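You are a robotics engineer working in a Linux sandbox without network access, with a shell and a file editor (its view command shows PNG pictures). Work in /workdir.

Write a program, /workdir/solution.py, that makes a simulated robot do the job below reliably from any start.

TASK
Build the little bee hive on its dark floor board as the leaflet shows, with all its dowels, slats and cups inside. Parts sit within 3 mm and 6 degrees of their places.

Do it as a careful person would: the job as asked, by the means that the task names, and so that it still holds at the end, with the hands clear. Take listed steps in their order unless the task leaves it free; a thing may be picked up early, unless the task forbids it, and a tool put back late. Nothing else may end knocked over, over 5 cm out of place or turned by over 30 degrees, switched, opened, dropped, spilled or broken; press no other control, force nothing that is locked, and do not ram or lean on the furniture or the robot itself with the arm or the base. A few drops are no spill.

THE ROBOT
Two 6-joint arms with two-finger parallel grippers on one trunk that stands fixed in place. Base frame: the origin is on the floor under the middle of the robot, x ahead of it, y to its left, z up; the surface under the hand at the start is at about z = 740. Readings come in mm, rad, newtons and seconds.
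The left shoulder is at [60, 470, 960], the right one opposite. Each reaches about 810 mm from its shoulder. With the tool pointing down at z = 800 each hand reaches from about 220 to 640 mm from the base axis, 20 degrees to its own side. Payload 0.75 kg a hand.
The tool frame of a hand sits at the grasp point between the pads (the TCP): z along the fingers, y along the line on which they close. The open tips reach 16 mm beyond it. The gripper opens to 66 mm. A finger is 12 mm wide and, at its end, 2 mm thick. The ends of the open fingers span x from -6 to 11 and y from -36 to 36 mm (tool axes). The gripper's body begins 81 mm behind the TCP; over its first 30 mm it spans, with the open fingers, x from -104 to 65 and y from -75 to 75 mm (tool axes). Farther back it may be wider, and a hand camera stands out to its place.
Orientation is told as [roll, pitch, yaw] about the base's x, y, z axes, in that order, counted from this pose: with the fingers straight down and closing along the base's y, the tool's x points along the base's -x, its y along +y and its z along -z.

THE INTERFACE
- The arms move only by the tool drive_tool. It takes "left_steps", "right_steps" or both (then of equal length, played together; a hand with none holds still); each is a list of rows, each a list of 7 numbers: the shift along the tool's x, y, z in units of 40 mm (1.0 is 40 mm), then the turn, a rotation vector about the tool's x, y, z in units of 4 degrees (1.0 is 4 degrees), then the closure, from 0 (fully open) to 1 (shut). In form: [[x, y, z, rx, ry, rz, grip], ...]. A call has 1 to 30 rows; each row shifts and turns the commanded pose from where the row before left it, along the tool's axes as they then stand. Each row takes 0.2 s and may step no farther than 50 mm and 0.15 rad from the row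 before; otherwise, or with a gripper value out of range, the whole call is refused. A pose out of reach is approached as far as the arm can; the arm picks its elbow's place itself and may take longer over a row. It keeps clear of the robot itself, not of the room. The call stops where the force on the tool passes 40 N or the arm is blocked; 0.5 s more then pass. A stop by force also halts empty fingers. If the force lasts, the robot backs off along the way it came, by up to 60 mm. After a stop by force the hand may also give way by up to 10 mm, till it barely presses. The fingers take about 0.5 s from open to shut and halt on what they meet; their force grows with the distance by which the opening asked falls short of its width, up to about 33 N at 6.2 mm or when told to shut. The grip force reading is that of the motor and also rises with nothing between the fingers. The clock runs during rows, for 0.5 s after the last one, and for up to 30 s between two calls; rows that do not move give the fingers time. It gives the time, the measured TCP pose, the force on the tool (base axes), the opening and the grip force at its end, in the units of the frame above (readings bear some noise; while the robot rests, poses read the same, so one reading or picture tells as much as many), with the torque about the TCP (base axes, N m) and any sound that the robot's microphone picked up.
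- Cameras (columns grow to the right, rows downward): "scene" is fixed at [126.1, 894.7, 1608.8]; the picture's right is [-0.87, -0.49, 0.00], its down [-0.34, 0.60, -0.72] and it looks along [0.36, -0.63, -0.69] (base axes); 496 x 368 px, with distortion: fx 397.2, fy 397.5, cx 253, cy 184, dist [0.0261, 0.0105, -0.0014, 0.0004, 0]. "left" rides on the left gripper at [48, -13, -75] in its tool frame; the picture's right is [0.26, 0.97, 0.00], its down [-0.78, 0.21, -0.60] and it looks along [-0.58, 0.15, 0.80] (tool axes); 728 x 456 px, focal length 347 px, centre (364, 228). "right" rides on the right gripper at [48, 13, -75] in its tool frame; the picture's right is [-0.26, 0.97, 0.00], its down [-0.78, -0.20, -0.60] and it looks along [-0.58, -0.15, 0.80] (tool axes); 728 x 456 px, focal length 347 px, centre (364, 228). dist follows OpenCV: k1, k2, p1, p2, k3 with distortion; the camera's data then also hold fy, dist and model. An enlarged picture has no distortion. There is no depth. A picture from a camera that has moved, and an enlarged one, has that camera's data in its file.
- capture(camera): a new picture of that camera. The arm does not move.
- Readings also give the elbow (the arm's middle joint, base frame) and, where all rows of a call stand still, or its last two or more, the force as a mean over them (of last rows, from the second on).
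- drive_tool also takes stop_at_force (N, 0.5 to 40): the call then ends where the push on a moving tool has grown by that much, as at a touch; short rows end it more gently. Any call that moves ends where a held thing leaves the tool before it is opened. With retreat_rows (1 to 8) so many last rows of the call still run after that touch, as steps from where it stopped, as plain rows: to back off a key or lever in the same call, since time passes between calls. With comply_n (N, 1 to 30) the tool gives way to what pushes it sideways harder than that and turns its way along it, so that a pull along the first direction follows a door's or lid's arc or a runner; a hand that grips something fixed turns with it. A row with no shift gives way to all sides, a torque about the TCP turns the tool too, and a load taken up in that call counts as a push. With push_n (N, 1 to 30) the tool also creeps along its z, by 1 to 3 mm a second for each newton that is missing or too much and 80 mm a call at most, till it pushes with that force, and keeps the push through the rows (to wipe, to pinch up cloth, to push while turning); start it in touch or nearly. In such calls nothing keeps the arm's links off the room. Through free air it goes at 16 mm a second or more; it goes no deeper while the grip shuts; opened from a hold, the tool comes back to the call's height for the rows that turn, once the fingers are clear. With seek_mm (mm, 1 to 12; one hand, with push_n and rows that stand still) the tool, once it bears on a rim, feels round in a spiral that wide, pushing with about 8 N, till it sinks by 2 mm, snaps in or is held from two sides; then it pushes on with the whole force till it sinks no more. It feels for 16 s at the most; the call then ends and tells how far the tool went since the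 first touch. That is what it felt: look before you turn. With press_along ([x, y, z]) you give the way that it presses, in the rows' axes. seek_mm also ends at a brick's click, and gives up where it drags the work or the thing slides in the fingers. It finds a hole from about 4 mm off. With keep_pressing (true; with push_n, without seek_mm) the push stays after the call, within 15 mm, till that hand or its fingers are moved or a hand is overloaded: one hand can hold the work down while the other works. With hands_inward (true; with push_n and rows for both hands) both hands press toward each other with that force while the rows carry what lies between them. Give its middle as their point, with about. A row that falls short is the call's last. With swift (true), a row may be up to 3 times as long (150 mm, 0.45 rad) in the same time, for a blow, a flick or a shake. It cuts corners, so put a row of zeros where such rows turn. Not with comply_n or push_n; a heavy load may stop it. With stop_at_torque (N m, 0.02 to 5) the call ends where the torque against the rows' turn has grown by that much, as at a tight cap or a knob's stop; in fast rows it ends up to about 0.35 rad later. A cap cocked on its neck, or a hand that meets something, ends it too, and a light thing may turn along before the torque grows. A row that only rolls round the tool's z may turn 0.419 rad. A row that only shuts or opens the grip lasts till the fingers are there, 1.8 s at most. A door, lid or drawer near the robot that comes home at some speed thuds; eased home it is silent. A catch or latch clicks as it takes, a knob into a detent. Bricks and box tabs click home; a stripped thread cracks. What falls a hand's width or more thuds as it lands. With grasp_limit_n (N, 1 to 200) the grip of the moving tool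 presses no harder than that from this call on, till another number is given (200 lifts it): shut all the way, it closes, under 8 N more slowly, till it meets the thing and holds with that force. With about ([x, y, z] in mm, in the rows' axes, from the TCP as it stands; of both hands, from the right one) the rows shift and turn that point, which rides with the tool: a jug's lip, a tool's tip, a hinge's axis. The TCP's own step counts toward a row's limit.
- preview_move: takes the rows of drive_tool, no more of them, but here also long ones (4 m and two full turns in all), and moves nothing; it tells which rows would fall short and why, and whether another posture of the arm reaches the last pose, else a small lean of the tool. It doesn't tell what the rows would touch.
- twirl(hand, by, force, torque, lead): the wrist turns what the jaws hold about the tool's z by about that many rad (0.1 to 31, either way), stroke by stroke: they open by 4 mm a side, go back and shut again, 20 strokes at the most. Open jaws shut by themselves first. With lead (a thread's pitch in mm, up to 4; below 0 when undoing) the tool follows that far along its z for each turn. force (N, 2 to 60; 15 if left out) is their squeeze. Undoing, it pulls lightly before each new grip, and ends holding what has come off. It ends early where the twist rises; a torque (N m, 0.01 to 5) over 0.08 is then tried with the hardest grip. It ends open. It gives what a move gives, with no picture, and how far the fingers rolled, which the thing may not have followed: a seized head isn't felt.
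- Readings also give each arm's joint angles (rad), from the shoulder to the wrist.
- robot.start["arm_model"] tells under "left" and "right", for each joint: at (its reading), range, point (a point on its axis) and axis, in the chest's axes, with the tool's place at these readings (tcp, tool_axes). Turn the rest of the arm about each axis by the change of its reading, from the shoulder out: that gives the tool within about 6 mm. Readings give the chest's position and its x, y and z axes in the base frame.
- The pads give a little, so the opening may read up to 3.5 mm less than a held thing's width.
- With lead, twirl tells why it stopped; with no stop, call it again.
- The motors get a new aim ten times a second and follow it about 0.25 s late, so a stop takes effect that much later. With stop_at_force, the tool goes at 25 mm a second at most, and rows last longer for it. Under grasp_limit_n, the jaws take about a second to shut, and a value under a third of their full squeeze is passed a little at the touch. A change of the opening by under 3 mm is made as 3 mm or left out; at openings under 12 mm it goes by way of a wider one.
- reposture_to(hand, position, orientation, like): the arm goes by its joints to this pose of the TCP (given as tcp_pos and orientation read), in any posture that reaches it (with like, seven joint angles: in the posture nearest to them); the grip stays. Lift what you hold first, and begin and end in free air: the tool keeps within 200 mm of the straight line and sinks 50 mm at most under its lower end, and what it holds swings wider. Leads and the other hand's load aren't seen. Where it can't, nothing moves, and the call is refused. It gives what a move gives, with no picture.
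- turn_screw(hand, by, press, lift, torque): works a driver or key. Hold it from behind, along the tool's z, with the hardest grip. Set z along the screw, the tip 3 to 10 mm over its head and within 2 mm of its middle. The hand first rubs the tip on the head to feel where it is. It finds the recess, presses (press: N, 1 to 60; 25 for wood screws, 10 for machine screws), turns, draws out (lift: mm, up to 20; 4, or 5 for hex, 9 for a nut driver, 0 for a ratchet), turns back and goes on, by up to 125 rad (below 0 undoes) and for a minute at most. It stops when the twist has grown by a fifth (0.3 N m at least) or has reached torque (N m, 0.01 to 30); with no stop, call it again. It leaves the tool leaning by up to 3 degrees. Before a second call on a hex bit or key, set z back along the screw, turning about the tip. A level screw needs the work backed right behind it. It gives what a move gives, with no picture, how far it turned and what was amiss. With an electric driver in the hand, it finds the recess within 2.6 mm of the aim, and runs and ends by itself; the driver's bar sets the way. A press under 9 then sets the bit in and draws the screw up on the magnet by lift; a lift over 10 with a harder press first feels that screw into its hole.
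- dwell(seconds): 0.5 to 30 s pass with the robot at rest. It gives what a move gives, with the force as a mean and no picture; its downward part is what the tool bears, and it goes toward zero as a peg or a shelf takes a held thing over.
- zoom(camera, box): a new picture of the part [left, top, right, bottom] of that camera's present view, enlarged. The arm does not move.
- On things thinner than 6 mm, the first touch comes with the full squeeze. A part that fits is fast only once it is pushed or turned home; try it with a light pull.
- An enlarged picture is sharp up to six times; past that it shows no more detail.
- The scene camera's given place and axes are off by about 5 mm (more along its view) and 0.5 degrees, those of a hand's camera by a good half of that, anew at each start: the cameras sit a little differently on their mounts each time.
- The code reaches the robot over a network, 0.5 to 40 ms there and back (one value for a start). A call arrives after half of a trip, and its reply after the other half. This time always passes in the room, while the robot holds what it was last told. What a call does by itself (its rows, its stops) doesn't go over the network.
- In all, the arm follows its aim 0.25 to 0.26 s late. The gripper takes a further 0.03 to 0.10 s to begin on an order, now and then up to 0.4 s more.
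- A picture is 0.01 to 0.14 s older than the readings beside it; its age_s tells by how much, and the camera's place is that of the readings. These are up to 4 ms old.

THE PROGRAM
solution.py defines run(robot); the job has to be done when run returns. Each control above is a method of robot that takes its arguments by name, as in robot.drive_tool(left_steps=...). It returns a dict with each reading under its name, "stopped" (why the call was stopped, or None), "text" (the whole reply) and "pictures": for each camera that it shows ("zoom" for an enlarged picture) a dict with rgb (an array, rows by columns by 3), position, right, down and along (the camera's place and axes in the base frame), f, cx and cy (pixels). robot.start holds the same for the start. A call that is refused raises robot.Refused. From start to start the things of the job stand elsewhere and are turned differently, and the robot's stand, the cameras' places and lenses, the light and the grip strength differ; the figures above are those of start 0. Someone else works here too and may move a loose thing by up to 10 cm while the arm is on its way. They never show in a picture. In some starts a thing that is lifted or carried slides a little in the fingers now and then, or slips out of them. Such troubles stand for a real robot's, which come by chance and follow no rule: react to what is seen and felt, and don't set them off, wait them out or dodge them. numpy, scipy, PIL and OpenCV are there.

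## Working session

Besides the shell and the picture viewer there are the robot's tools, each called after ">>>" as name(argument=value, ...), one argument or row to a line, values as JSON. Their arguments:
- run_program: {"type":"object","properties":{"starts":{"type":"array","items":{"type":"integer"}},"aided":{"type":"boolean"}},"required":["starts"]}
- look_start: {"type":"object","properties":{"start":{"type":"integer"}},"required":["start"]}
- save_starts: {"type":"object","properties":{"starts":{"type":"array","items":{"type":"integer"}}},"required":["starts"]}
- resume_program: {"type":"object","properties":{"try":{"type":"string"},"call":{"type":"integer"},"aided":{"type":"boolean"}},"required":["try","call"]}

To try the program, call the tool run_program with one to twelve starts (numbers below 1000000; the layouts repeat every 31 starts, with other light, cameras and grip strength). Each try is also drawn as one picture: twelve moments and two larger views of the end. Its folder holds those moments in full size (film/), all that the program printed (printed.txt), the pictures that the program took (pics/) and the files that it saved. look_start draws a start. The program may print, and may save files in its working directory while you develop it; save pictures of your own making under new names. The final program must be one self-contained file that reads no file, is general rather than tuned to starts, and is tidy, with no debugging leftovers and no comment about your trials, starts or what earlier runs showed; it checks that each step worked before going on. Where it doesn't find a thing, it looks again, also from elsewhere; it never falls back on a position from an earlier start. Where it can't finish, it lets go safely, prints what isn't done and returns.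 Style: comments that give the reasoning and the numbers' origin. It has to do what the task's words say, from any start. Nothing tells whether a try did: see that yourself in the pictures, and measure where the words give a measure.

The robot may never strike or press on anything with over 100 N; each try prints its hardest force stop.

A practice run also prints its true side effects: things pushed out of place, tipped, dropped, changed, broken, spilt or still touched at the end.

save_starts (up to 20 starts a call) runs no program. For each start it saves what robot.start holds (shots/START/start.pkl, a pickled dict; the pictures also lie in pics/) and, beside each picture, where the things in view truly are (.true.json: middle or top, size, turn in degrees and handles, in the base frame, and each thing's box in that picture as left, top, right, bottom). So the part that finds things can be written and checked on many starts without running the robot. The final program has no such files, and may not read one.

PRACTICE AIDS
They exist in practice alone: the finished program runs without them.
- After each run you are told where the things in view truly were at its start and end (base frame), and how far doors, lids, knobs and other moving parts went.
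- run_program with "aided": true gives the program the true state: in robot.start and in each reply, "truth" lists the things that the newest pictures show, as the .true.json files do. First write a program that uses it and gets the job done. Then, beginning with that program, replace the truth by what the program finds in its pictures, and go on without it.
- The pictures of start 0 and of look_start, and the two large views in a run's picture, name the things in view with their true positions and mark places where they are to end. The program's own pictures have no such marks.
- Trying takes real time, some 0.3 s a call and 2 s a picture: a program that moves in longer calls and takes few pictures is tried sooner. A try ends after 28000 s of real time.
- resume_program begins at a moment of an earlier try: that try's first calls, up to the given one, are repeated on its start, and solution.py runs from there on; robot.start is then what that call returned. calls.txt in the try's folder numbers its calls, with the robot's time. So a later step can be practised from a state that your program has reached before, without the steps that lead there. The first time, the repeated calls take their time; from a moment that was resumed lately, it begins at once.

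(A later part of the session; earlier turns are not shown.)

```bash
cd /workdir && cat src/c_shapes.py src/d_vision.py
```

```text
# ---------------------------------------------------------------------------------------------
# The parts.  Each part's frame is as it sits in the finished hive: the origin is under its
# middle, x points to the back, z up.  Sizes were measured in enlarged pictures.
# ---------------------------------------------------------------------------------------------

# Colours as log(red / green), log(blue / green) and log brightness, each less that of the grey
# table: the mean and the spread that they show in pictures.
PAINTS = dict(
    wood=((0.26, -0.30, 0.0), (0.07, 0.06, 0.35)), dark=((0.28, -0.20, -0.18), (0.06, 0.07, 0.35)),
    pale=((0.12, -0.24, 0.15), (0.06, 0.07, 0.35)), bamboo=((0.0, -0.37, 0.2), (0.08, 0.12, 0.35)),
    blue=((-0.5, 0.47, -0.4), (0.2, 0.17, 0.6)), yellow=((0.15, -1.05, -0.25), (0.1, 0.35, 0.6)),
    white=((-0.02, 0.04, 0.1), (0.06, 0.06, 0.4)), green=((-0.57, -0.34, -0.25), (0.15, 0.15, 0.6)),
    red=((0.9, -0.11, -0.55), (0.22, 0.15, 0.6)), orange=((0.5, -0.9, -0.55), (0.15, 0.33, 0.7)),
    brown=((0.33, -0.11, -0.5), (0.07, 0.07, 0.35)), paper=((-0.02, 0.04, 0.45), (0.06, 0.06, 0.2)))


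def grid(x0, x1, y0, y1, z0, z1, pitch):
    """Points that fill a block, a face or a line, at most pitch apart."""
    axes = [np.linspace(a, b, int(np.ceil(abs(b - a) / pitch)) + 1) for a, b in ((x0, x1), (y0, y1), (z0, z1))]
    return np.stack(np.meshgrid(*axes), -1).reshape(-1, 3)


def square(x, y, z, pitch):
    """Points on the level outline of a rectangle that reaches x and y from the middle."""
    return np.vstack([grid(*sides, z, z, pitch) for k in (-1, 1)
                      for sides in ((-x, x, k * y, k * y), (k * x, k * x, -y, y))])


def ring(r, z, count):
    a = np.arange(count) * 2 * np.pi / count
    return np.c_[r * np.cos(a), r * np.sin(a), z + 0 * a]


class Shape:
    """A part's sharp edges (as points 1 mm apart), its colours and its bulk (blocks and barrels)."""

    def __init__(self):
        self.points, self.tangents = np.zeros((0, 3)), np.zeros((0, 3))
        self.marks = np.zeros(0, bool)      # edges that tell the part's front, or where it ends
        self.small = np.zeros(0, bool)      # holes, notches and the like
        self.blocks, self.barrels = np.zeros((0, 2, 3)), []
        self.pieces = []                    # the corners of each block and barrel
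        self.cloud = np.zeros((0, 3))       # points all over the underside
        self.skin = []                      # paint, points, their normal or None, weight

    @property
    def big(self):
        return len(self.points) > 800

    def paint(self, name, points, normal=None, weight=1.0):
        """Points of this colour; with a weight below 0, points beside the part that aren't."""
        self.skin.append((name, points, normal, weight))
        return self

    def add(self, points, tangents, mark):
        self.points = np.vstack([self.points, points])
        self.tangents = np.vstack([self.tangents, np.broadcast_to(tangents, points.shape)])
        self.marks = np.r_[self.marks, np.full(len(points), mark)]
        self.small = np.r_[self.small, np.full(len(points), len(points) < 50)]
        return self

    def line(self, a, b, mark=False):
        a, b = np.array(a, float), np.array(b, float)
        length = norm(b - a)
        along = np.arange(1.0, length - 0.9)            # corners are rounded: leave them out
        return self.add(a + along[:, None] * (b - a) / length, (b - a) / length, mark)

    def outline(self, corners, mark=False):
        for a, b in zip(corners, corners[1:] + corners[:1]):
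            self.line(a, b, mark)
        return self

    def rect(self, x0, x1, y0, y1, z, mark=False):
        return self.outline([(x0, y0, z), (x1, y0, z), (x1, y1, z), (x0, y1, z)], mark)

    def circle(self, centre, r, mark=False, axis=2):
        out = np.roll(ring(1, 0, max(int(2 * np.pi * r), 48)), axis - 2, axis=1)
        return self.add(centre + r * out, np.cross(np.eye(3)[axis], out), mark)

    def wires(self, x0, x1, y0, y1, z0, z1, mark=False):
        for x, y in itertools.product((x0, x1), (y0, y1)):
            self.line((x, y, z0), (x, y, z1), mark)
        return self.rect(x0, x1, y0, y1, z0, mark).rect(x0, x1, y0, y1, z1, mark)

    def bulk(self, x0, x1, y0, y1, z0, z1):
        self.blocks = np.concatenate([self.blocks, [np.sort([(x0, y0, z0), (x1, y1, z1)], 0)]])
        self.pieces.append(grid(x0, x1, y0, y1, z0, z1, 1000))
        self.cloud = np.vstack([self.cloud, grid(x0, x1, y0, y1, z0, z0, 12)])
        return self

    def block(self, *sides, mark=False):
        return self.bulk(*sides).wires(*sides, mark=mark)

    def barrel(self, r, z0, z1):
        self.barrels.append((r, z0, z1))
        self.pieces.append(np.vstack([ring(r, z0, 12), ring(r, z1, 12)]))
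        self.cloud = np.vstack([self.cloud, ring(r, z0, 8)])
        return self

    def edges(self, eye):
        """Points and tangents of all edges, with the outlines of round things as seen from eye."""
        points, tangents = [self.points], [self.tangents]
        for r, z0, z1 in self.barrels:
            z = np.arange(z0 + 0.5, z1, 0.7)
            half = np.arccos(min(r / max(norm(eye[:2]), 1e-6), 1))
            for a in np.arctan2(eye[1], eye[0]) + np.array([-half, half]):
                points.append(np.c_[r * np.cos(a) + 0 * z, r * np.sin(a) + 0 * z, z])
                tangents.append(np.tile(UP, (len(z), 1)))
        extra = (0, sum(map(len, points[1:])))
        return (np.vstack(points), np.vstack(tangents), np.pad(self.marks, extra),
                np.pad(self.small, extra, constant_values=True))

    def hides(self, points, eye, slack=0.35):
        """Which points have this shape between them and the eye (all in the shape's frame)."""
        ray = eye - points
        ray[np.abs(ray) < 1e-9] = 1e-9
        hidden = np.zeros(len(points), bool)
        if len(self.blocks):
            sides = self.blocks + np.array([slack, -slack])[:, None]
            t = (sides[:, :, None] - points) / ray
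            enter, leave = t.min(1).max(-1), t.max(1).min(-1)
            hidden |= (np.maximum(enter, 0) < np.minimum(leave, 1)).any(0)
        for r, z0, z1 in self.barrels:
            t = np.clip((np.array([[z0 + slack], [z1 - slack]]) - points[:, 2]) / ray[:, 2], 0, 1)
            nearest = -(points[:, :2] * ray[:, :2]).sum(1) / (ray[:, :2] ** 2).sum(1)
            nearest = np.clip(nearest, t.min(0), t.max(0))
            hidden |= (t[0] != t[1]) & (norm(points[:, :2] + nearest[:, None] * ray[:, :2], axis=1) < r - slack)
        return hidden


FLOOR_H, NEST_H, BROOD_H, HONEY_H = 30.0, 60.0, 50.0, 45.0
HOLES, HOLE_R = [(-45, 70), (-45, -70)], 5.4        # for the dowels, alike on all three levels
NOTCHES = (36, 0, -36)                              # for the slats, in the nest box
CUP_SEATS, HONEY_FLOOR = [(-12, 27), (-12, -27)], 12.0
LID_PLUG, LID_TOP = 6.0, 22.0


def box_shape(height, colour, notches=()):
    """A frame, 160 mm square, of 20 mm walls."""
    s = Shape().wires(-80, 80, -80, 80, 0, height)
    s.paint("wood", square(73, 73, height, 18)).paint("wood", square(88, 88, height, 22), weight=-0.6)
    for k in (-1, 1):
        s.bulk(60 * k, 80 * k, -80, 80, 0, height).bulk(-80, 80, 60 * k, 80 * k, 0, height)
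        s.paint(colour, grid(80 * k, 80 * k, -66, 66, 12, height - 12, 40), (k, 0, 0), 0.5)
        s.paint(colour, grid(-66, 66, 80 * k, 80 * k, 12, height - 12, 40), (0, k, 0), 0.5)
    wall = [(60, 60)]
    for y in notches:
        wall += [(60, y + 6.5), (70.7, y + 6.5), (70.7, y - 6.5), (60, y - 6.5)]
    wall.append((60, -60))
    return s.outline([(k * x, k * y, height) for k in (1, -1) for x, y in wall])


def make_shapes():
    floor = Shape().block(-110, 95, -100, 100, 0, FLOOR_H)
    nest = box_shape(NEST_H, "blue", NOTCHES).rect(-60, 60, -60, 60, 0).circle((-80, 0, 21.6), 4.5, True, axis=0)
    brood = box_shape(BROOD_H, "yellow").rect(-60, 60, -60, 60, 0)
    for shape, top in ((floor, FLOOR_H), (nest, NEST_H), (brood, BROOD_H)):
        for x, y in HOLES:
            shape.circle((x, y, top), HOLE_R, mark=True)
    honey = box_shape(HONEY_H, "white").bulk(-60, 60, -60, 60, 0, HONEY_FLOOR).rect(42.5, 52, -45, 45, HONEY_FLOOR, True)
    for x, y in CUP_SEATS:
        honey.circle((x, y, HONEY_FLOOR), 15, mark=True)
    lid = Shape().block(-80, 80, -80, 80, LID_PLUG, LID_TOP).bulk(-60, 60, -60, 60, 0, LID_PLUG)
    lid.circle((0, 0, LID_TOP), 7.5)
    tray = Shape().block(-40, 40, -90, 90, 0, 18).rect(-2.7, 2.7, -74.5, -34.5, 18, mark=True)
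    rest = Shape()
    for k in (-1, 1):
        nest.block(-90, -86, k * 13.7, k * 26.3, 0, 30, mark=True).bulk(-86, -80, k * 20.5, k * 26.3, 0, 30)
        lid.block(k * 41.5, k * 58.5, -69.5, 69.5, LID_TOP, 39, mark=True)
        rest.block(k * 40, k * 50, -60, 60, 0, 12)
        for y in (-0.5, 35, 70.5):
            tray.circle((k * 20, y, 18), HOLE_R, mark=True)
    plate = Shape().block(-2.5, 2.5, -20, 20, 0, 50).bulk(-17.5, -2.5, -4, 4, 14, 22)
    plate.circle((-17.5, 0, 18), 5, mark=True, axis=0).circle((-2.5, 0, 18), 5, mark=True, axis=0)
    dowel = Shape().barrel(5, 3, 27).circle((0, 0, 30), 3.3).circle((0, 0, 0), 3.3)
    cup = Shape().barrel(14, 0, 26).circle((0, 0, 0), 14).circle((0, 0, 26), 14).circle((0, 0, 26), 12)
    bung = Shape().barrel(7, 0, 14).barrel(12, 15, 26).circle((0, 0, 0), 7)
    bung.circle((0, 0, 15), 11.8).circle((0, 0, 27), 11.3)
    slat = Shape().block(-70, 70, -6, 6, 0, 8)
    slat.marks, rest.marks = np.abs(slat.points[:, 0]) == 70, np.abs(rest.points[:, 1]) == 60
    leaflet = Shape().outline([(0, -212.5, 0), (0, 212.5, 0), (142, 212.5, 265), (142, -212.5, 265)])
    for x in range(0, 142, 8):
        leaflet.bulk(x, 200, -212, 212, x * 1.87, (x + 8) * 1.87)
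    for colour, sides in (("green", (14, 32, -160, -122)), ("paper", (3, 3, -205, 205)),
                          ("paper", (136, 136, -205, 40)), ("paper", (10, 130, 208, 208))):
        leaflet.paint(colour, grid(*sides, 0, 0, 14) @ [[1, 0, 1.87], [0, 1, 0], [0, 0, 0]], (-0.88, 0, 0.47))
    for shape, colour, inside, beside in (
            (floor, "dark", grid(-102, 87, -92, 92, 30, 30, 32), square(112, 110, 15, 28) - [7.5, 0, 0]),
            (lid, "green", grid(-72, 72, -72, 72, 22, 22, 25), square(92, 92, 14, 24)),
            (tray, "pale", grid(-33, 33, -83, 83, 18, 18, 24), square(50, 100, 9, 20)),
            (slat, "bamboo", grid(-65, 65, 0, 0, 7, 7, 10), square(80, 15, 4, 20)),
            (plate, "red", grid(0, 0, -15, 15, 6, 44, 10), square(0, 27, 25, 54)),
            (cup, "orange", np.vstack([ring(10, 10, 6), ring(10, 22, 6)]), ring(28, 13, 8)),
            (bung, "brown", np.vstack([ring(7, 18, 6), ring(7, 26, 6)]), ring(22, 20, 8)),
            (dowel, "pale", grid(0, 0, 0, 0, 5, 27, 4), ring(12, 20, 8))):
        shape.paint(colour, inside).paint(colour, beside, weight=-0.7)
    return dict(floor=floor, nest=nest, brood=brood, honey=honey, lid=lid, plate=plate, dowel=dowel, cup=cup,
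                bung=bung, slat=slat, tray=tray, rest=rest, leaflet=leaflet)


SHAPES = make_shapes()


class Part(Frame):
    def __init__(self, belief, kind, parent, local, sigma):
        super().__init__(belief, parent, local, sigma)
        self.kind, self.shape = kind, SHAPES.get(kind)
        self.built = kind == "floor"    # belongs to the hive
        self.lost = False               # isn't where it is believed to be


def pieces_of(parts):
    return [apply(T, piece) for part in parts for T in [part.T] for piece in part.shape.pieces]


class Relief:
    """How high things stand, as a map with a pixel to the mm.  The hand always comes from above,
    so where it clears this map it also clears all on its way down."""

    CORNER, SIZE = np.array([0, -900]), np.array([1150, 1950])
    STAND = grid(0, 186, -900, 1050, TABLE, 843, 2000)      # the robot's own, as preview_move tells of it

    def __init__(self, pieces):
        self.pieces, self.maps = sorted([self.STAND, *pieces], key=lambda piece: piece[:, 2].max()), {}

    def height(self, points, margin=0):
        """The highest top within margin mm of each point."""
        if margin not in self.maps:
            image = self.maps[margin] = np.full(self.SIZE[::-1], TABLE, np.float32)
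            for piece in self.pieces:
                hull = cv2.convexHull(np.round(piece[:, :2] - self.CORNER).astype(np.int32))
                cv2.fillConvexPoly(image, hull, piece[:, 2].max())
                cv2.polylines(image, [hull], True, piece[:, 2].max(), max(2 * margin, 1))
        ij = np.clip(points[..., :2] - self.CORNER + 0.5, 0, self.SIZE - 1).astype(np.int32)
        return self.maps[margin][ij[..., 1], ij[..., 0]]

    def headroom(self, T, cloud, margin):
        """For each pose, how far the cloud is above all that lies within margin mm of it."""
        room = [(points[..., 2] - self.height(points, margin)).min(-1)
                for k in range(0, len(T), 500) for points in [apply(T[k:k + 500], cloud)]]
        return np.concatenate(room or [[]])

# ---------------------------------------------------------------------------------------------
# Seeing: the edges of the parts' shapes are fitted to the edges in pictures
# ---------------------------------------------------------------------------------------------

class View:
    """A picture without distortion.  Points are given in its camera's axes: right, down, along."""

    def __init__(self, picture, arm):
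        self.rgb, self.f, self.arm, self.camera, self.q = picture["rgb"], picture["f"], arm, arm.camera, arm.q
        self.centre = np.array([picture["cx"], picture["cy"]]) - 0.5
        self.size = np.array(self.rgb.shape[1::-1])
        self.smooth = cv2.GaussianBlur(self.rgb.astype(np.float32), (0, 0), 0.8)
        self.robot = np.zeros(self.rgb.shape[:2], np.uint8)     # where the robot is in the way

    @property
    def T(self):
        """Where the camera was."""
        return self.arm.tool_at(self.q) @ self.camera.local

    def project(self, points):
        depth = np.maximum(points[..., 2], 1e-3)
        return points[..., :2] * (self.f / depth)[..., None] + self.centre, depth

    def onto(self, uv, z):
        """Where the rays through pixels meet the level z, in the base frame."""
        T, xy = self.T, (np.asarray(uv, float) - self.centre) / self.f
        ray = np.concatenate([xy, np.ones(xy.shape[:-1] + (1,))], -1) @ T[:3, :3].T
        return T[:3, 3] + ray * ((z - T[2, 3]) / np.minimum(ray[..., 2], -1e-3))[..., None]

    def free(self, uv, border=3):
        """Which pixels lie in the picture and not behind the robot."""
        inside = ((uv > border) & (uv < self.size - 1 - border)).all(-1)
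        ij = np.clip(uv, 0, self.size - 1).astype(int)
        return inside & (self.robot[ij[..., 1], ij[..., 0]] == 0)

    def colours(self, uv):
        flat = uv.reshape(-1, uv.shape[-2], 2).astype(np.float32)
        found = cv2.remap(self.smooth, flat, None, cv2.INTER_LINEAR, borderMode=cv2.BORDER_REPLICATE)
        return found.reshape(uv.shape[:-1] + (3,))

    def paint_robot(self, points, margin):
        """Marks the convex hull of these points, grown by so many pixels, as robot."""
        uv, depth = self.project(points)
        uv = uv[depth > 5]
        if len(uv) > 2:
            hull = cv2.convexHull(np.clip(uv, -2e4, 2e4).astype(np.int32))
            cv2.fillConvexPoly(self.robot, hull, 1)
            cv2.polylines(self.robot, [hull], True, 1, int(np.clip(2 * margin, 1, 200)))


def contrast(a, b):
    """How much two colours differ, and how bright they are.  A change of hue counts more than one
    of brightness alone, which wood grain and shadows make too."""
    mean = (a + b) / 2 + 20
    step = b - a
    size2 = (mean * mean).sum(-1)
    bright2 = (step * mean).sum(-1) ** 2 / size2
    return np.sqrt(bright2 + 6 * np.maximum((step * step).sum(-1) - bright2, 0)), np.sqrt(size2)


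class Edges:
    """The points of a part's edges that a view should show, some pixels apart.

    poses tells where this part and those that may hide it are, in the camera's axes.
    """

    def __init__(self, view, part, poses, step):
        self.view, self.part, T = view, part, poses[part]
        local, tangent, marks, small = part.shape.edges(inv(T)[:3, 3])
        points, tangent = apply(T, local), tangent @ T[:3, :3].T
        uv, depth = view.project(points)
        way = view.project(points + 0.1 * tangent)[0] - uv
        length = norm(way, axis=1) + 1e-9
        # Small features are sampled twice as closely as long edges.
        run = np.cumsum(np.minimum(10 * length * np.where(small, 2, 1) / step, 1))
        keep = (np.diff(np.floor(run), prepend=0) > 0) & view.free(uv) & (depth > 20)
        keep = np.flatnonzero(keep & (length > 0.015 * view.f / depth))     # not seen end on
        for other, T in poses.items():
            if len(keep):
                back = inv(T)
                keep = keep[~other.shape.hides(apply(back, points[keep]), back[:3, 3])]
        self.local, self.uv, self.marks = local[keep], uv[keep], marks[keep]
        self.way = way[keep] / length[keep, None]
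        self.normal = self.way[:, ::-1] * [1, -1]
        self.noise = np.hypot(0.6, 0.15 * view.f / depth[keep])     # blur, and 0.15 mm of rounding

    def search(self, reach):
        """Finds the four clearest steps of colour within reach pixels across each point."""
        offsets = np.arange(-reach - 4, reach + 5, dtype=float)
        across = self.uv[:, None] + offsets[:, None] * self.normal[:, None]
        profile = sum(self.view.colours(across + k * self.way[:, None]) for k in (-1.5, 0, 1.5)) / 3
        step, level = contrast(profile[:, :-2], profile[:, 2:])
        # A true edge is a sharp peak; grain and shadows are broad slopes.
        sharp = (step[:, 3:-3] - 0.7 * np.minimum(step[:, :-6], step[:, 6:])) / level[:, 3:-3]
        left, mid, right = step[:, 2:-4], step[:, 3:-3], step[:, 4:-2]
        peak = (mid >= left) & (mid > right) & self.view.free(across[:, 4:-4], 1)
        fine = offsets[4:-4] + 0.5 * (right - left) / np.maximum(2 * mid - left - right, 1e-6)
        self.strength = sharp ** 2 / (sharp ** 2 + 0.05 ** 2) * (sharp > 0)
        clear = np.where(peak, self.strength + 0.3 * np.minimum(sharp, 1), 0)
        best = np.argsort(-clear, axis=1)[:, :4]
        self.clear = np.take_along_axis(clear, best, 1)
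        self.found = np.where(self.clear > 0, np.take_along_axis(fine, best, 1), 0)

    def offset(self, T):
        """How far across its edge each point has moved if the part stands at T."""
        return ((self.view.project(apply(T, self.local))[0] - self.uv) * self.normal).sum(-1)

    def slope(self, T):
        """The change of the offsets for a twist of the part in its own axes."""
        uv, depth = self.view.project(apply(T, self.local))
        along = -((uv - self.view.centre) * self.normal).sum(1)
        per_mm = np.c_[self.normal * self.view.f, along] / depth[:, None] @ T[:3, :3]
        return np.c_[per_mm, np.cross(self.local, per_mm)]

    def hits(self):
        """For each point, from 0 to 1, how clearly an edge lies right there."""
        near = np.exp(-0.5 * (self.found / (1.6 * self.noise[:, None])) ** 2)
        return (np.minimum(self.clear, 1) * near).max(1)


class Fit:
    """Finds the errors of the belief that put the parts' edges on those in a view.

    It works on z, the parts' twists against the camera in units of their joint uncertainty.
    The parts in others only hide things.  The belief changes only with accept().
    """

    SHAPE_DOUBT = spread(0.15, 0.1)     # what no picture gets beyond, however many edges it shows

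    def __init__(self, view, parts, others=(), guesses=3000):
        self.view, self.parts, self.belief = view, list(parts), view.camera.belief
        self.others = [p for p in others if p not in self.parts]
        view.arm.suppose(view.q)
        A = np.vstack([self.belief.jacobian(p, view.camera, p.T) for p in self.parts])
        own = np.diag(np.tile(self.SHAPE_DOUBT ** 2, len(self.parts)))
        self.L = np.linalg.cholesky(A @ self.belief.P @ A.T + own)
        self.G, self.own = self.belief.P @ A.T @ inv(self.L).T, own @ inv(self.L).T
        self.z, self.H = np.zeros(len(A)), np.eye(len(A))
        self.look(14)
        if self.edges:
            wide = guesses and max(map(self.doubt, self.edges)) > 2.5
            if wide:
                self.guess(guesses)
            self.refine(0.4 if wide else 1.0)
            self.refine(0.15)
            self.look(6)
        for e in self.edges:
            e.search(3)

    def poses(self, others=()):
        step = self.G @ self.z
        back = inv(self.view.camera.pose(step))
        poses = {p: back @ p.pose(step) for p in [*self.parts, *others]}
        for p, x in zip(self.parts, (self.own @ self.z).reshape(-1, 6)):
            poses[p] = poses[p] @ twist(x)
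        return poses

    def look(self, step):
        self.seen = self.poses(self.others)
        self.edges = [e for e in (Edges(self.view, p, self.seen, step) for p in self.parts) if len(e.uv)]

    def jacobian(self, e, T):
        k = 6 * self.parts.index(e.part)
        return e.slope(T) @ self.L[k:k + 6]

    def doubt(self, e):
        """How many pixels the edges may be off before the fit."""
        return np.percentile(norm(self.jacobian(e, self.seen[e.part]), axis=1), 80)

    def refine(self, scale):
        self.look(6)
        widths = [np.clip(scale * self.doubt(e), 1.5, 12) for e in self.edges]
        for e, width in zip(self.edges, widths):
            e.search(int(2.5 * width + 1))
        for cooling in (1, 1, 0.7, 0.5, 0.35, 0.2, 0.1, 0):
            self.H, g, poses = np.eye(len(self.z)), -self.z, self.poses()
            for e, width in zip(self.edges, widths):
                miss = e.found - e.offset(poses[e.part])[:, None]
                trust = e.clear * np.exp(-0.5 * (miss / np.hypot(cooling * width, 1.3 * e.noise)[:, None]) ** 2)
                trust /= trust.sum(1, keepdims=True) + 0.25
                J = self.jacobian(e, poses[e.part])
                worth = 0.25 / e.noise ** 2         # neighbouring points err alike: four count as one
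                self.H += J.T @ (J * (worth * trust.sum(1))[:, None])
                g = g + J.T @ (worth * (trust * miss).sum(1))
            self.z = self.z + np.linalg.solve(self.H, g)

    def guess(self, count):
        """Starts from the best of many random poses, since edges may be mistaken for others."""
        reach = int(np.clip(3 * max(map(self.doubt, self.edges)), 6, 90))
        J = np.vstack([self.jacobian(e, self.seen[e.part]) for e in self.edges]).astype(np.float32)
        for e in self.edges:
            e.search(reach)
        strength = np.vstack([e.strength for e in self.edges]).astype(np.float32)
        rng, rows = np.random.default_rng(0), np.arange(len(J))
        z = rng.normal(0, 1.2, (count, len(self.z)))
        shown = np.linalg.svd(J, full_matrices=False)
        shown = shown[2][shown[1] > 0.5 * np.sqrt(len(J))]      # the ways that move edges by 0.5 px
        for blur, jitter in ((reach / 12, 0.4), (reach / 20, 0.2), (reach / 40, 0.08), (0, 0)):
            blur, z = max(blur, 0.8), z @ shown.T @ shown
            soft = cv2.GaussianBlur(cv2.dilate(strength, np.ones((1, 1 + 2 * int(blur / 2)))), (0, 1), blur)
            soft -= soft.mean(1, keepdims=True)
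            column = np.clip(z.astype(np.float32) @ J.T + reach + 0.5, 0, 2 * reach).astype(int)
            score = soft[rows, column].sum(1) - 0.0013 * len(J) * (z ** 2).sum(1)
            best = z[np.argsort(-score)[:count // 40]]
            z = np.repeat(best, 20, axis=0)
            z = np.vstack([best, z + rng.normal(0, jitter, z.shape)])
        self.z = best[0]

    def quality(self, part=None, marks=False):
        """The share of expected edge points that were found, and how many were expected."""
        hits = [e.hits()[e.marks] if marks else e.hits() for e in self.edges if part in (None, e.part)]
        hits = np.concatenate(hits or [[]])
        return hits.sum() / max(len(hits), 1), len(hits)

    def accept(self):
        self.belief.correct(self.G @ self.z, self.G @ (np.eye(len(self.z)) - inv(self.H)) @ self.G.T)
```

```bash
cd /workdir && cat src/e_hunt.py src/f_arm.py
```

```text
# ---------------------------------------------------------------------------------------------
# Finding: colours tell roughly where a part is, and its edges must then bear that out
# ---------------------------------------------------------------------------------------------

def tint(rgb):
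    red, green, blue = np.moveaxis(np.log(rgb + 3), -1, 0)
    return np.stack([red - green, blue - green, (red + green + blue) / 3], -1)


class Palette:
    """Tells how much places in a view look like a paint.  The known parts hide what is behind them."""

    def __init__(self, view, known, rng):
        self.view, self.back = view, inv(view.T)
        self.tops = np.zeros(view.robot.shape, np.uint16)       # the top of the known part in each pixel
        for piece in sorted(pieces_of(known), key=lambda piece: piece[:, 2].max()):
            uv, depth = view.project(apply(self.back, piece))
            if depth.min() > 20:
                cv2.fillConvexPoly(self.tops, cv2.convexHull(np.round(uv).astype(np.int32)), piece[:, 2].max() + 0.5)
        self.pixels = rng.uniform(0, view.size - 1, (20000, 2))
        self.pixels = self.pixels[view.free(self.pixels)]
        # The table is the commonest warm grey; measuring against it takes out the camera's cast.
        tints, self.table = tint(self.at(view.smooth, self.pixels)), np.array([0.13, -0.18, 0])
        for width in (0.12, 0.06, 0.04):
            grey = norm((tints - self.table)[:, :2], axis=1) < width
            if grey.sum() > 50:
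                self.table = np.r_[np.median(tints[grey, :2], 0), np.percentile(tints[grey, 2], 65)]

    def at(self, image, uv):
        ij = np.clip(uv + 0.5, 0, self.view.size - 1).astype(int)
        return image[ij[..., 1], ij[..., 0]]

    def likeness(self, paint, uv):
        mean, width = PAINTS[paint]
        rgb = self.at(self.view.smooth, uv)
        width = width * (1 + 1.5 * (rgb[:, [0, 2, 2]] > 250))       # a clipped colour tells less
        miss2 = (((tint(rgb) - self.table - mean) / width) ** 2).sum(-1)
        return 1 / (1 + (miss2 / 5) ** 2)

    def guesses(self, shape, stances, allowed, count, rng):
        """The best of many poses that put a point of the part's main colour on a pixel of it."""
        paint, points = shape.skin[0][:2]
        uv = self.pixels[self.likeness(paint, self.pixels) > 0.5]
        uv = rng.permutation(np.repeat(uv, 12, axis=0))[:2500]
        T = turn(2, rng.uniform(0, 2 * np.pi, len(uv))) @ rng.choice(stances, len(uv))
        point = apply(T, rng.choice(points, len(uv))[:, None])[:, 0]
        T[:, :2, 3] += (self.view.onto(uv, point[:, 2]) - point)[:, :2]
        T = T[allowed(T)]
        return T[np.argsort(-self.score(shape, T))[:count]]

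    def score(self, shape, T):
        """Up to about 1 for poses at which the colours fit, and 0 for those out of view."""
        C, total = self.back @ T, 0
        for paint, local, normal, weight in shape.skin:
            points, height = apply(C, local), T[:, 2, :3] @ local.T + T[:, 2, 3:]
            uv, depth = self.view.project(points)
            shown = self.view.free(uv) & (depth > 50) & (depth < 900) & (height > self.at(self.tops, uv))
            if normal:
                shown &= (points * (C[:, None, :3, :3] @ normal)).sum(-1) < -0.15 * depth
            like = np.zeros(shown.shape)
            like[shown] = self.likeness(paint, uv[shown]) - (0.3 if weight > 0 else 0)
            total = total + weight / 0.7 * like.mean(1)
        return total


def candidates(shape, stances, palettes, allowed, count, rng):
    """Up to count poses, apart from one another, at which the colours fit best, with their scores."""
    def score(T):
        return np.where(allowed(T), sum(p.score(shape, T) for p in palettes), -1)

    T = np.concatenate([p.guesses(shape, stances, allowed, 100 + 400 // len(palettes), rng) for p in palettes])
    size = np.ptp(np.vstack(shape.pieces)[:, :2], axis=0)
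    scores, found = score(T), []
    while len(found) < count and len(T) and scores.max() > 0.15:
        best = T[np.argmax(scores)]
        for step in (1, 0.6, 0.3, 0.15):
            x, y, yaw = step * rng.normal(0, 1, (3, 40)) * np.r_[0.06 * size + 2.5, 0.12][:, None]
            near = pose(p=best[:3, 3]) @ turn(2, yaw_of(best)) @ upright(x, y, 0, yaw - yaw_of(best)) @ pose(best[:3, :3])
            near[0] = best
            tried = score(near)
            best = near[np.argmax(tried)]
        found.append((tried.max(), best))
        keep = (np.abs(apply(inv(best), T[:, :3, 3])[:, :2]) > 0.3 * size + 12).any(1)
        keep[np.argmax(scores)] = False
        T, scores = T[keep], scores[keep]
    return sorted(found, key=lambda entry: -entry[0])

# ---------------------------------------------------------------------------------------------
# The arms.  Link lengths and joint ranges are those of robot.start["arm_model"].
# ---------------------------------------------------------------------------------------------

UPPER_ARM, FOREARM, HAND = np.array([59.55, 0, 300]), 300.0, 199.7
DOWN = np.diag([-1.0, 1.0, -1.0])       # the tool's axes with the fingers straight down
# Only one posture is used: elbow up and short of stretched (0.2), wrist bent down.
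LOWEST = np.array([-2.2, -1.2, 0.36, -2.6, 0.25, -2.9])
HIGHEST = np.array([2.2, 1.215, 2.6, 2.6, 2.1, 2.9])
STOPS = np.array([[-3.05, -1.81, 0.2, -3.05, -1.83, -3.05], [3.05, 1.218, 3.1, 3.05, 2.19, 3.05]])


def shoulder(hand):
    return shift(60, -470 * SIDE[hand], 960)


def chain(hand, q):
    """The tool's pose on the shoulder, and each joint's axis and a point on it."""
    s, q = SIDE[hand], np.transpose(q)
    upper = rot(2, s * q[0]) @ rot(1, q[1])
    fore = upper @ rot(1, q[2])
    bent = fore @ rot(2, s * q[3]) @ rot(1, q[4])
    elbow = upper @ UPPER_ARM
    wrist = elbow + FOREARM * fore[..., 2]
    axes = [s * UP + 0 * elbow, upper[..., 1], fore[..., 1], s * fore[..., 2], bent[..., 1], s * bent[..., 2]]
    points = [0 * elbow, 0 * elbow, elbow, wrist, wrist, wrist]
    return pose(bent @ rot(2, s * q[5]), wrist + HAND * bent[..., 2]), np.array(axes), np.array(points)


def joint_jacobian(hand, q):
    """The tool's shift and turn, in base axes, for a turn of each joint."""
    T, axes, points = chain(hand, q)
    return np.c_[np.cross(axes, T[:3, 3] - points), axes].T


def solve(hand, T):
    """The joint angles for tool poses on the shoulder; out of reach, the elbow is stretched."""
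    s, upper, kink = SIDE[hand], norm(UPPER_ARM), np.arctan2(UPPER_ARM[0], UPPER_ARM[2])
    w = T[..., :3, 3] - HAND * T[..., :3, 2]
    waist = np.arctan2(w[..., 1], w[..., 0])
    bend = np.arccos(np.clip(((w * w).sum(-1) - upper ** 2 - FOREARM ** 2) / (2 * upper * FOREARM), -1, 0.997))
    lift = np.arctan2(norm(w[..., :2], axis=-1), w[..., 2]) - kink - np.arctan2(
        FOREARM * np.sin(bend), upper + FOREARM * np.cos(bend))
    M = np.swapaxes(rot(2, waist) @ rot(1, lift + bend + kink), -1, -2) @ T[..., :3, :3]
    return np.stack([s * waist, lift, bend + kink, s * np.arctan2(M[..., 1, 2], M[..., 0, 2]),
                     np.arccos(np.clip(M[..., 2, 2], -1, 1)), s * np.arctan2(M[..., 2, 1], -M[..., 2, 0])], -1)


def slack(q):
    """How far, in rad, the joints are from the nearest end of the range in use."""
    return np.minimum(q - LOWEST, HIGHEST - q).min(-1)


def pointing(heading, tilt):
    """The tool's axes with the fingers tilted from straight down toward the heading."""
    return rot(2, heading) @ rot(1, -np.asarray(tilt)) @ DOWN


class Links(Frame):
    """The arm from the shoulder to the tool.  Its local is the joints' offsets from their readings."""

    def __init__(self, belief, base, hand):
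        # Seen against the parts, the wrist's readings are off by some degrees, the others by under one.
        super().__init__(belief, base, np.zeros(6), rad([0.8, 0.5, 0.6, 3, 3.5, 3.5]))
        self.hand, self.q = hand, None

    def stepped(self, step):
        return self.local if step is None else self.local + step[self.index]

    def on_parent(self, step):
        return chain(self.hand, self.q + self.stepped(step))[0]

    def own_jacobian(self):
        _, axes, points = chain(self.hand, self.q + self.local)
        return adjoint(self.parent.T) @ np.c_[np.cross(points, axes), axes].T


# The gripper in its tool frame, measured in pictures of it; a finger's y counts from its face.
TIP_X, TIP_Z = 2.9, 16.0                # the middle of a fingertip's edge, which is 9.5 mm long
FINGER = [np.array([(-1.9, 0.2, 16), (7.6, 0.2, 16), (7.6, 2.9, 16), (-1.9, 2.9, 16), (18.5, 4, -36),
                    (18.5, 24, -36), (-20.5, 5, -36), (-20.5, 24, -36)]),
          np.array([(x, y, z) for x, z in ((18, -36), (26, -42), (29.5, -50), (27, -58), (20, -75),
                                           (-20, -36), (-28, -54), (-24, -75)) for y in (4.5, 26)])]
BODY = [np.array(list(itertools.product(*sides)), float) for sides in (
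    ((-32, 32), (-76, 76), (-108, -70)),        # the rail
    ((25, 68), (-28, 28), (-92, -66)),          # the camera
    ((-106, -25), (-28, 28), (-145, -95)),      # the housing opposite it
    ((-34, 34), (-34, 34), (-240, -100)))]      # the wrist
FULL_GAP = 66.0


def fingers(gap):
    return [(piece + [0, gap / 2, 0]) * [1, k, 1] for k in (-1, 1) for piece in FINGER]


def finger_edges(gap):
    s = Shape()
    for k in (-1, 1):
        y = gap / 2 + 0.2
        s.line((-1.9, k * y, 16), (7.6, k * y, 16))
        s.line((-1.9, k * y, 16), (-19.7, k * (y + 4.9), -34))
        s.line((7.6, k * (y + 2.9), 16), (13.9, k * (y + 15.2), -14))
    return s


class Lag:
    """By how much an arm's joints fall behind their aims, learnt as it moves (a Kalman filter).

    The unknowns, six of each: how far the commanded pose is from the one kept count of (a twist
    about the shoulder), the joints' softness (rad for each N m), their friction (rad), and a rest
    that holds only near one posture.  The first values were fitted to readings of this kind of arm.
    """

    REST = rad([0.08, 0.1, 0.1, 0.05, 0.05, 0.05])
    SCATTER = spread(0.8, 0.11)         # every row that moves is aimed amiss by about this much
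    DRIFT = spread(0.08, 0.008)         # and this much of it stays

    def __init__(self, hand):
        self.hand = hand
        self.x = rad([*[0] * 6, 0, 0.16, 0.15, 1, 0.8, 1, 0.27, 0.25, 0.33, 0.12, 0.07, 0.24, *[0] * 6])
        self.P = np.diag(rad([*[0] * 6, 0, 0.015, 0.025, 0.12, 0.15, 0, 0.07, 0.05, 0.08, 0.04, 0.04, 0.06,
                              *np.degrees(self.REST)]) ** 2)

    def forget_rest(self, keep):
        self.x[18:] *= keep
        self.P[18:] *= keep
        self.P[:, 18:] *= keep
        self.P[18:, 18:] += np.diag(self.REST ** 2 * (1 - keep ** 2))

    def stray(self, aim, sigma):
        """Allows that the commanded pose has strayed from aim by about sigma."""
        L = adjoint(pose(p=aim[:3, 3])) * sigma
        self.P[:6, :6] += L @ L.T

    def terms(self, q, way, loads=()):
        """The lag for each unknown.  way is 1, -1 or 0 (at rest) for each joint; a load is a mass
        in kg and its place in the tool frame."""
        T, axes, points = chain(self.hand, q)
        masses = [(1, 0.8, 0.68 * points[2]), (2, 0.73, 0.38 * points[2] + 0.62 * points[3])]
        masses += [(5, kg, apply(T, at)) for kg, at in [(0.77, (-8, 0, -135)), *loads]]
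        torque = sum((np.cross(at - points, -9.81e-3 * kg * UP) * axes).sum(1) * (np.arange(6) <= last)
                     for last, kg, at in masses)
        friction = 1 + np.abs(torque) * [0, 0.26, 0.09, 0.5, 0.7, 0]        # it grows with the load
        offset = np.linalg.solve(joint_jacobian(self.hand, q), adjoint(pose(p=-T[:3, 3])))
        return np.c_[offset, np.diag(torque), np.diag(-way * friction), np.eye(6)]

    def learn(self, aim, q, terms, miss, doubt):
        """Takes in by how much the joints missed q, and gives the commanded pose as it then seems.
        A miss far out of the usual, as when the hand has met something, counts only if it repeats."""
        J = joint_jacobian(self.hand, q)
        scatter = np.linalg.solve(J, np.diag(self.SCATTER))
        S = terms @ self.P @ terms.T + scatter @ scatter.T + np.diag(doubt ** 2)
        surprise = max(1, miss @ np.linalg.solve(S, miss) / 20)
        gain = self.P @ terms.T @ inv(S) / surprise ** 2
        self.x, self.P = self.x + gain @ miss, self.P - gain @ terms @ self.P
        if surprise > 2:
            self.stray(aim, 0.3 * np.abs(J @ miss))
        aim, self.x[:6] = twist(self.x[:6]) @ aim, 0
        return aim


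class Arm:
    """Moves one arm, in terms of where its tool truly is.

    The motors are aimed past the wanted angles by what the joints will lag: the sag under the
    arm's weight, and the friction against the way each joint turns.
    """

    WANDER = spread(0.45, 0.13)         # what the offsets of base and joints leave unexplained

    def __init__(self, robot, belief, hand):
        self.robot, self.belief, self.hand, s = robot, belief, hand, SIDE[hand]
        self.base = Frame(belief, None, shoulder(hand), spread([12, 4, 1.5], [0.3, 0.3, 0]))
        self.links = Links(belief, self.base, hand)
        self.tool = Frame(belief, self.links, np.eye(4), self.WANDER)
        mount = pose(rot(2, rad(90 + 14.85 * s)) @ rot(0, rad(-36.65)), (48.3, 12.6 * s, -74.9))
        self.camera = Frame(belief, self.tool, mount, spread([2, 2, 5], 0.3))
        self.tips = Part(belief, "fingers", self.tool, np.eye(4), spread(0, 0))
        self.held, self.load, self.grip, self.lag, self.open_view = None, 0.0, 0.0, Lag(hand), None
        self.note(robot.start)
        self.restart(spread(1.5, 0.15))

    def restart(self, sigma):
        """Starts counting the commanded pose anew: the arm hangs under it by its sag."""
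        self.wanted, self.way = self.q, np.zeros(6, int)
        self.aim = chain(self.hand, self.q - self.terms(self.q) @ self.lag.x)[0]
        self.lag.stray(self.aim, sigma)

    @property
    def aligned(self):
        """Whether pictures have told how far the wrist's readings are off."""
        return self.belief.P[self.links.index, self.links.index].diagonal().max() < rad(1) ** 2

    def note(self, reply):
        """Takes in the readings.  The joint angles come in coarse steps, so the pose refines them."""
        h = self.hand
        q = np.delete(reply[h + "_joint angles"], 2)
        read = pose(Rotation.from_euler("xyz", reply[h + "_orientation"]).as_matrix() @ DOWN, reply[h + "_tcp_pos"])
        noise = spread(0.1, 0.05)
        J = joint_jacobian(h, q) / noise[:, None]
        miss = between(shoulder(h) @ chain(h, q)[0], read) / noise
        self.q = q + np.linalg.solve(J.T @ J + np.eye(6) / 0.001 ** 2, J.T @ miss)
        self.gap, self.force = reply[h + "_finger_gap"], np.array(reply[h + "_wrist_force"])
        self.suppose(self.q)

    def suppose(self, q):
        """Sets the frames to these readings.  What wanders is forgotten over about half a rad."""
        if self.links.q is not None:
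            self.belief.fade(self.tool, np.exp(-2 * norm(q - self.links.q)), self.WANDER)
        self.links.q = q

    def joints_for(self, T):
        """The readings at which the tool truly is at T."""
        return solve(self.hand, inv(self.base.T) @ T @ inv(self.tool.local)) - self.links.local

    def tool_at(self, q):
        return self.base.T @ chain(self.hand, q + self.links.local)[0] @ self.tool.local

    def terms(self, q, push=0.0):
        loads = [(self.load - push / 9.81, apply(self.held.local, (0, 0, 20)))] if self.held else []
        return self.lag.terms(q, self.way, loads)

    def drive(self, aims):
        """Sends the motors through these joint angles, one to a row (0.2 s)."""
        rows = []
        for q in np.clip(aims, *STOPS):
            step = between(self.aim, chain(self.hand, q)[0])
            pieces = int(max(norm(step[:3]) / 48, norm(step[3:]) / 0.145)) + 1      # a row's limits
            for _ in range(pieces):
                before, self.aim = self.aim, moved(self.aim, step / pieces)
                rows.append([*map(float, untwist(inv(before) @ self.aim) / spread(40, 4)), self.grip])
        self.lag.stray(self.aim, Lag.DRIFT * np.sqrt(len(rows)))
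        for k in range(0, len(rows), 30):
            self.send(rows[k:k + 30])

    def send(self, rows, **options):
        try:
            reply = self.robot.drive_tool(**{self.hand + "_steps": rows}, **options)
        except self.robot.Refused as refusal:
            self.restart(spread(1.5, 0.15))
            raise Trouble("a move of the %s arm was refused: %s" % (self.hand, refusal))
        self.note(reply)
        if reply["stopped"] or "out of reach" in reply["text"]:       # either one changes the commanded pose
            self.restart(spread(6, 0.7))
            raise Trouble("the %s arm was stopped: %s" % (self.hand, reply["stopped"] or "out of reach"))

    def follow(self, path, push=0.0, onward=False):
        """Moves through these readings, one to a row, while the held part presses down with push.
        With onward it carries on from where the last move was to end, not from where it did, and so
        leaves joints alone that needn't turn."""
        self.lag.forget_rest(np.exp(-2 * norm(path[-1] - self.wanted)))
        last, aims = self.wanted if onward else self.q, []
        for q in path:
            turning = np.abs(q - last) > rad(0.1)
            self.way = np.where(turning, np.sign(q - last), self.way).astype(int)
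            last = np.where(turning, q, last)
            aims.append(q - self.terms(q, push) @ self.lag.x)
        self.wanted = path[-1]
        self.drive(aims)
        move_note(self, path, aims, push, onward)

    def fly(self, path, onward=False):
        """Moves through free air, and learns from where it ends.  A joint that hardly turned may have
        stuck anywhere within its friction, and one that ended fast hasn't settled."""
        steps = np.diff([self.q, *path], axis=0)
        self.follow(path, onward=onward)
        idle = steps[-3:].sum(0) * self.way < rad(0.7)
        doubt = rad(0.06) + idle * rad([0.2, 0.5, 0.4, 0.15, 0.1, 0.25]) + 0.04 * np.abs(steps[-1])
        self.aim = self.lag.learn(self.aim, self.wanted, self.terms(self.wanted), self.q - self.wanted, doubt)

    def rows_between(self, a, b, pace):
        """Readings on a straight line from a to b, about pace mm of the hand's way apart, eased."""
        step = joint_jacobian(self.hand, (a + b) / 2) @ (b - a)
        count = int(max(norm(step[:3]), 300 * norm(step[3:]), 200 * np.abs(b - a).max()) / pace) + 1
        s = np.linspace(0, 1, count + 1 + (count > 2))[1:]
        return a + (0.5 * s + 0.25 - 0.25 * np.cos(np.pi * s))[:, None] * (b - a)

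    def line(self, start, end, pace):
        """Readings that take the tool on a straight line between two poses, about pace mm apart."""
        step = between(start, end)
        count = int(max(norm(step[:3]), 150 * norm(step[3:])) / pace) + 1
        path = self.joints_for(np.array([moved(start, step * k / count) for k in range(1, count + 1)]))
        if slack(path).min() < -0.17 or np.abs(path[0] - self.q).max() > 1:
            note("reach", self.q, path)
            raise Trouble("the %s arm can't reach there" % self.hand)
        return path

    def go(self, T, pace=15):
        self.fly(self.line(self.tool.T, T, pace))

    def approach(self, T):
        """Comes to T from a little above, to about a mm.  Small steps
        stick, so every joint turns by a degree or more, the way it will turn on going farther down;
        the others' ways are picked so that the hand comes in as steeply as it can."""
        q = self.joints_for(T)
        down = q - self.joints_for(shift(z=12) @ T)
        ways = np.array(list(itertools.product((-1, 1), repeat=6)))
        ways = ways[((ways * down > 0) | (np.abs(down) < rad(0.3))).all(1)]
        steps = ways * np.maximum(np.abs(down), rad([0.8, 0.8, 0.8, 1.3, 1.3, 1.3]))
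        motion = steps @ joint_jacobian(self.hand, q)[:3].T
        step = steps[np.argmin(norm(motion[:, :2], axis=1) + 0.5 * motion[:, 2] - 0.3 * ways @ self.way)]
        self.fly(q - np.array([1, 1, 0.6, 0.25, 0])[:, None] * step)

    def insist(self, T):
        """Gets to T against a drag of some newtons: each joint's aim moves on by what it still lacks."""
        q, self.way = self.joints_for(T), 0 * self.way
        free = q - self.terms(q) @ self.lag.x
        for k in range(10):
            if norm(between(T, self.tool.T)[:3]) < 0.7:
                break
            self.drive([np.clip(solve(self.hand, self.aim) + 1.3 * (q - self.q), free - rad(2), free + rad(2))])
        note("   insist", k, deg6(between(T, self.tool.T)), np.degrees(solve(self.hand, self.aim) - free))

    def polar(self, inward, radius, z, tilt):
        """A tool pose by its angle from straight ahead (degrees, toward the other arm) and its tilt."""
        heading = rad(inward) * SIDE[self.hand]
        return pose(pointing(heading, rad(tilt)), apply(shoulder(self.hand) @ turn(2, heading), (radius, 0, z - 960)))

    def ask_gap(self, gap):
        self.grip = float(np.clip(1 - gap / FULL_GAP, 0, 1))

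    def set_grip(self, gap, **options):
        self.ask_gap(gap)
        self.send([[0] * 6 + [self.grip]], **options)

    def picture(self, masked=True):
        """A view from the hand's camera.  It is up to 0.14 s old, so the arm first comes to rest."""
        time.sleep(0.3)
        view = View(self.robot.capture(camera=self.hand)["pictures"][self.hand], self)
        for piece in fingers(self.gap) if masked else ():
            view.paint_robot(apply(inv(self.camera.local), piece), view.f / 110)
        if masked and self.gap > FULL_GAP - 2:
            self.open_view = view       # tells what the open fingers hide
        return view

    def find_mount(self):
        """The camera sits some mm off its told place; its own view of the fingers tells how."""
        for gap in (FULL_GAP, 30, 12, FULL_GAP):
            self.set_grip(gap)
            self.tips.shape = finger_edges(self.gap)
            fit = Fit(self.picture(masked=False), [self.tips])
            if fit.quality()[0] > 0.6:
                fit.accept()
```

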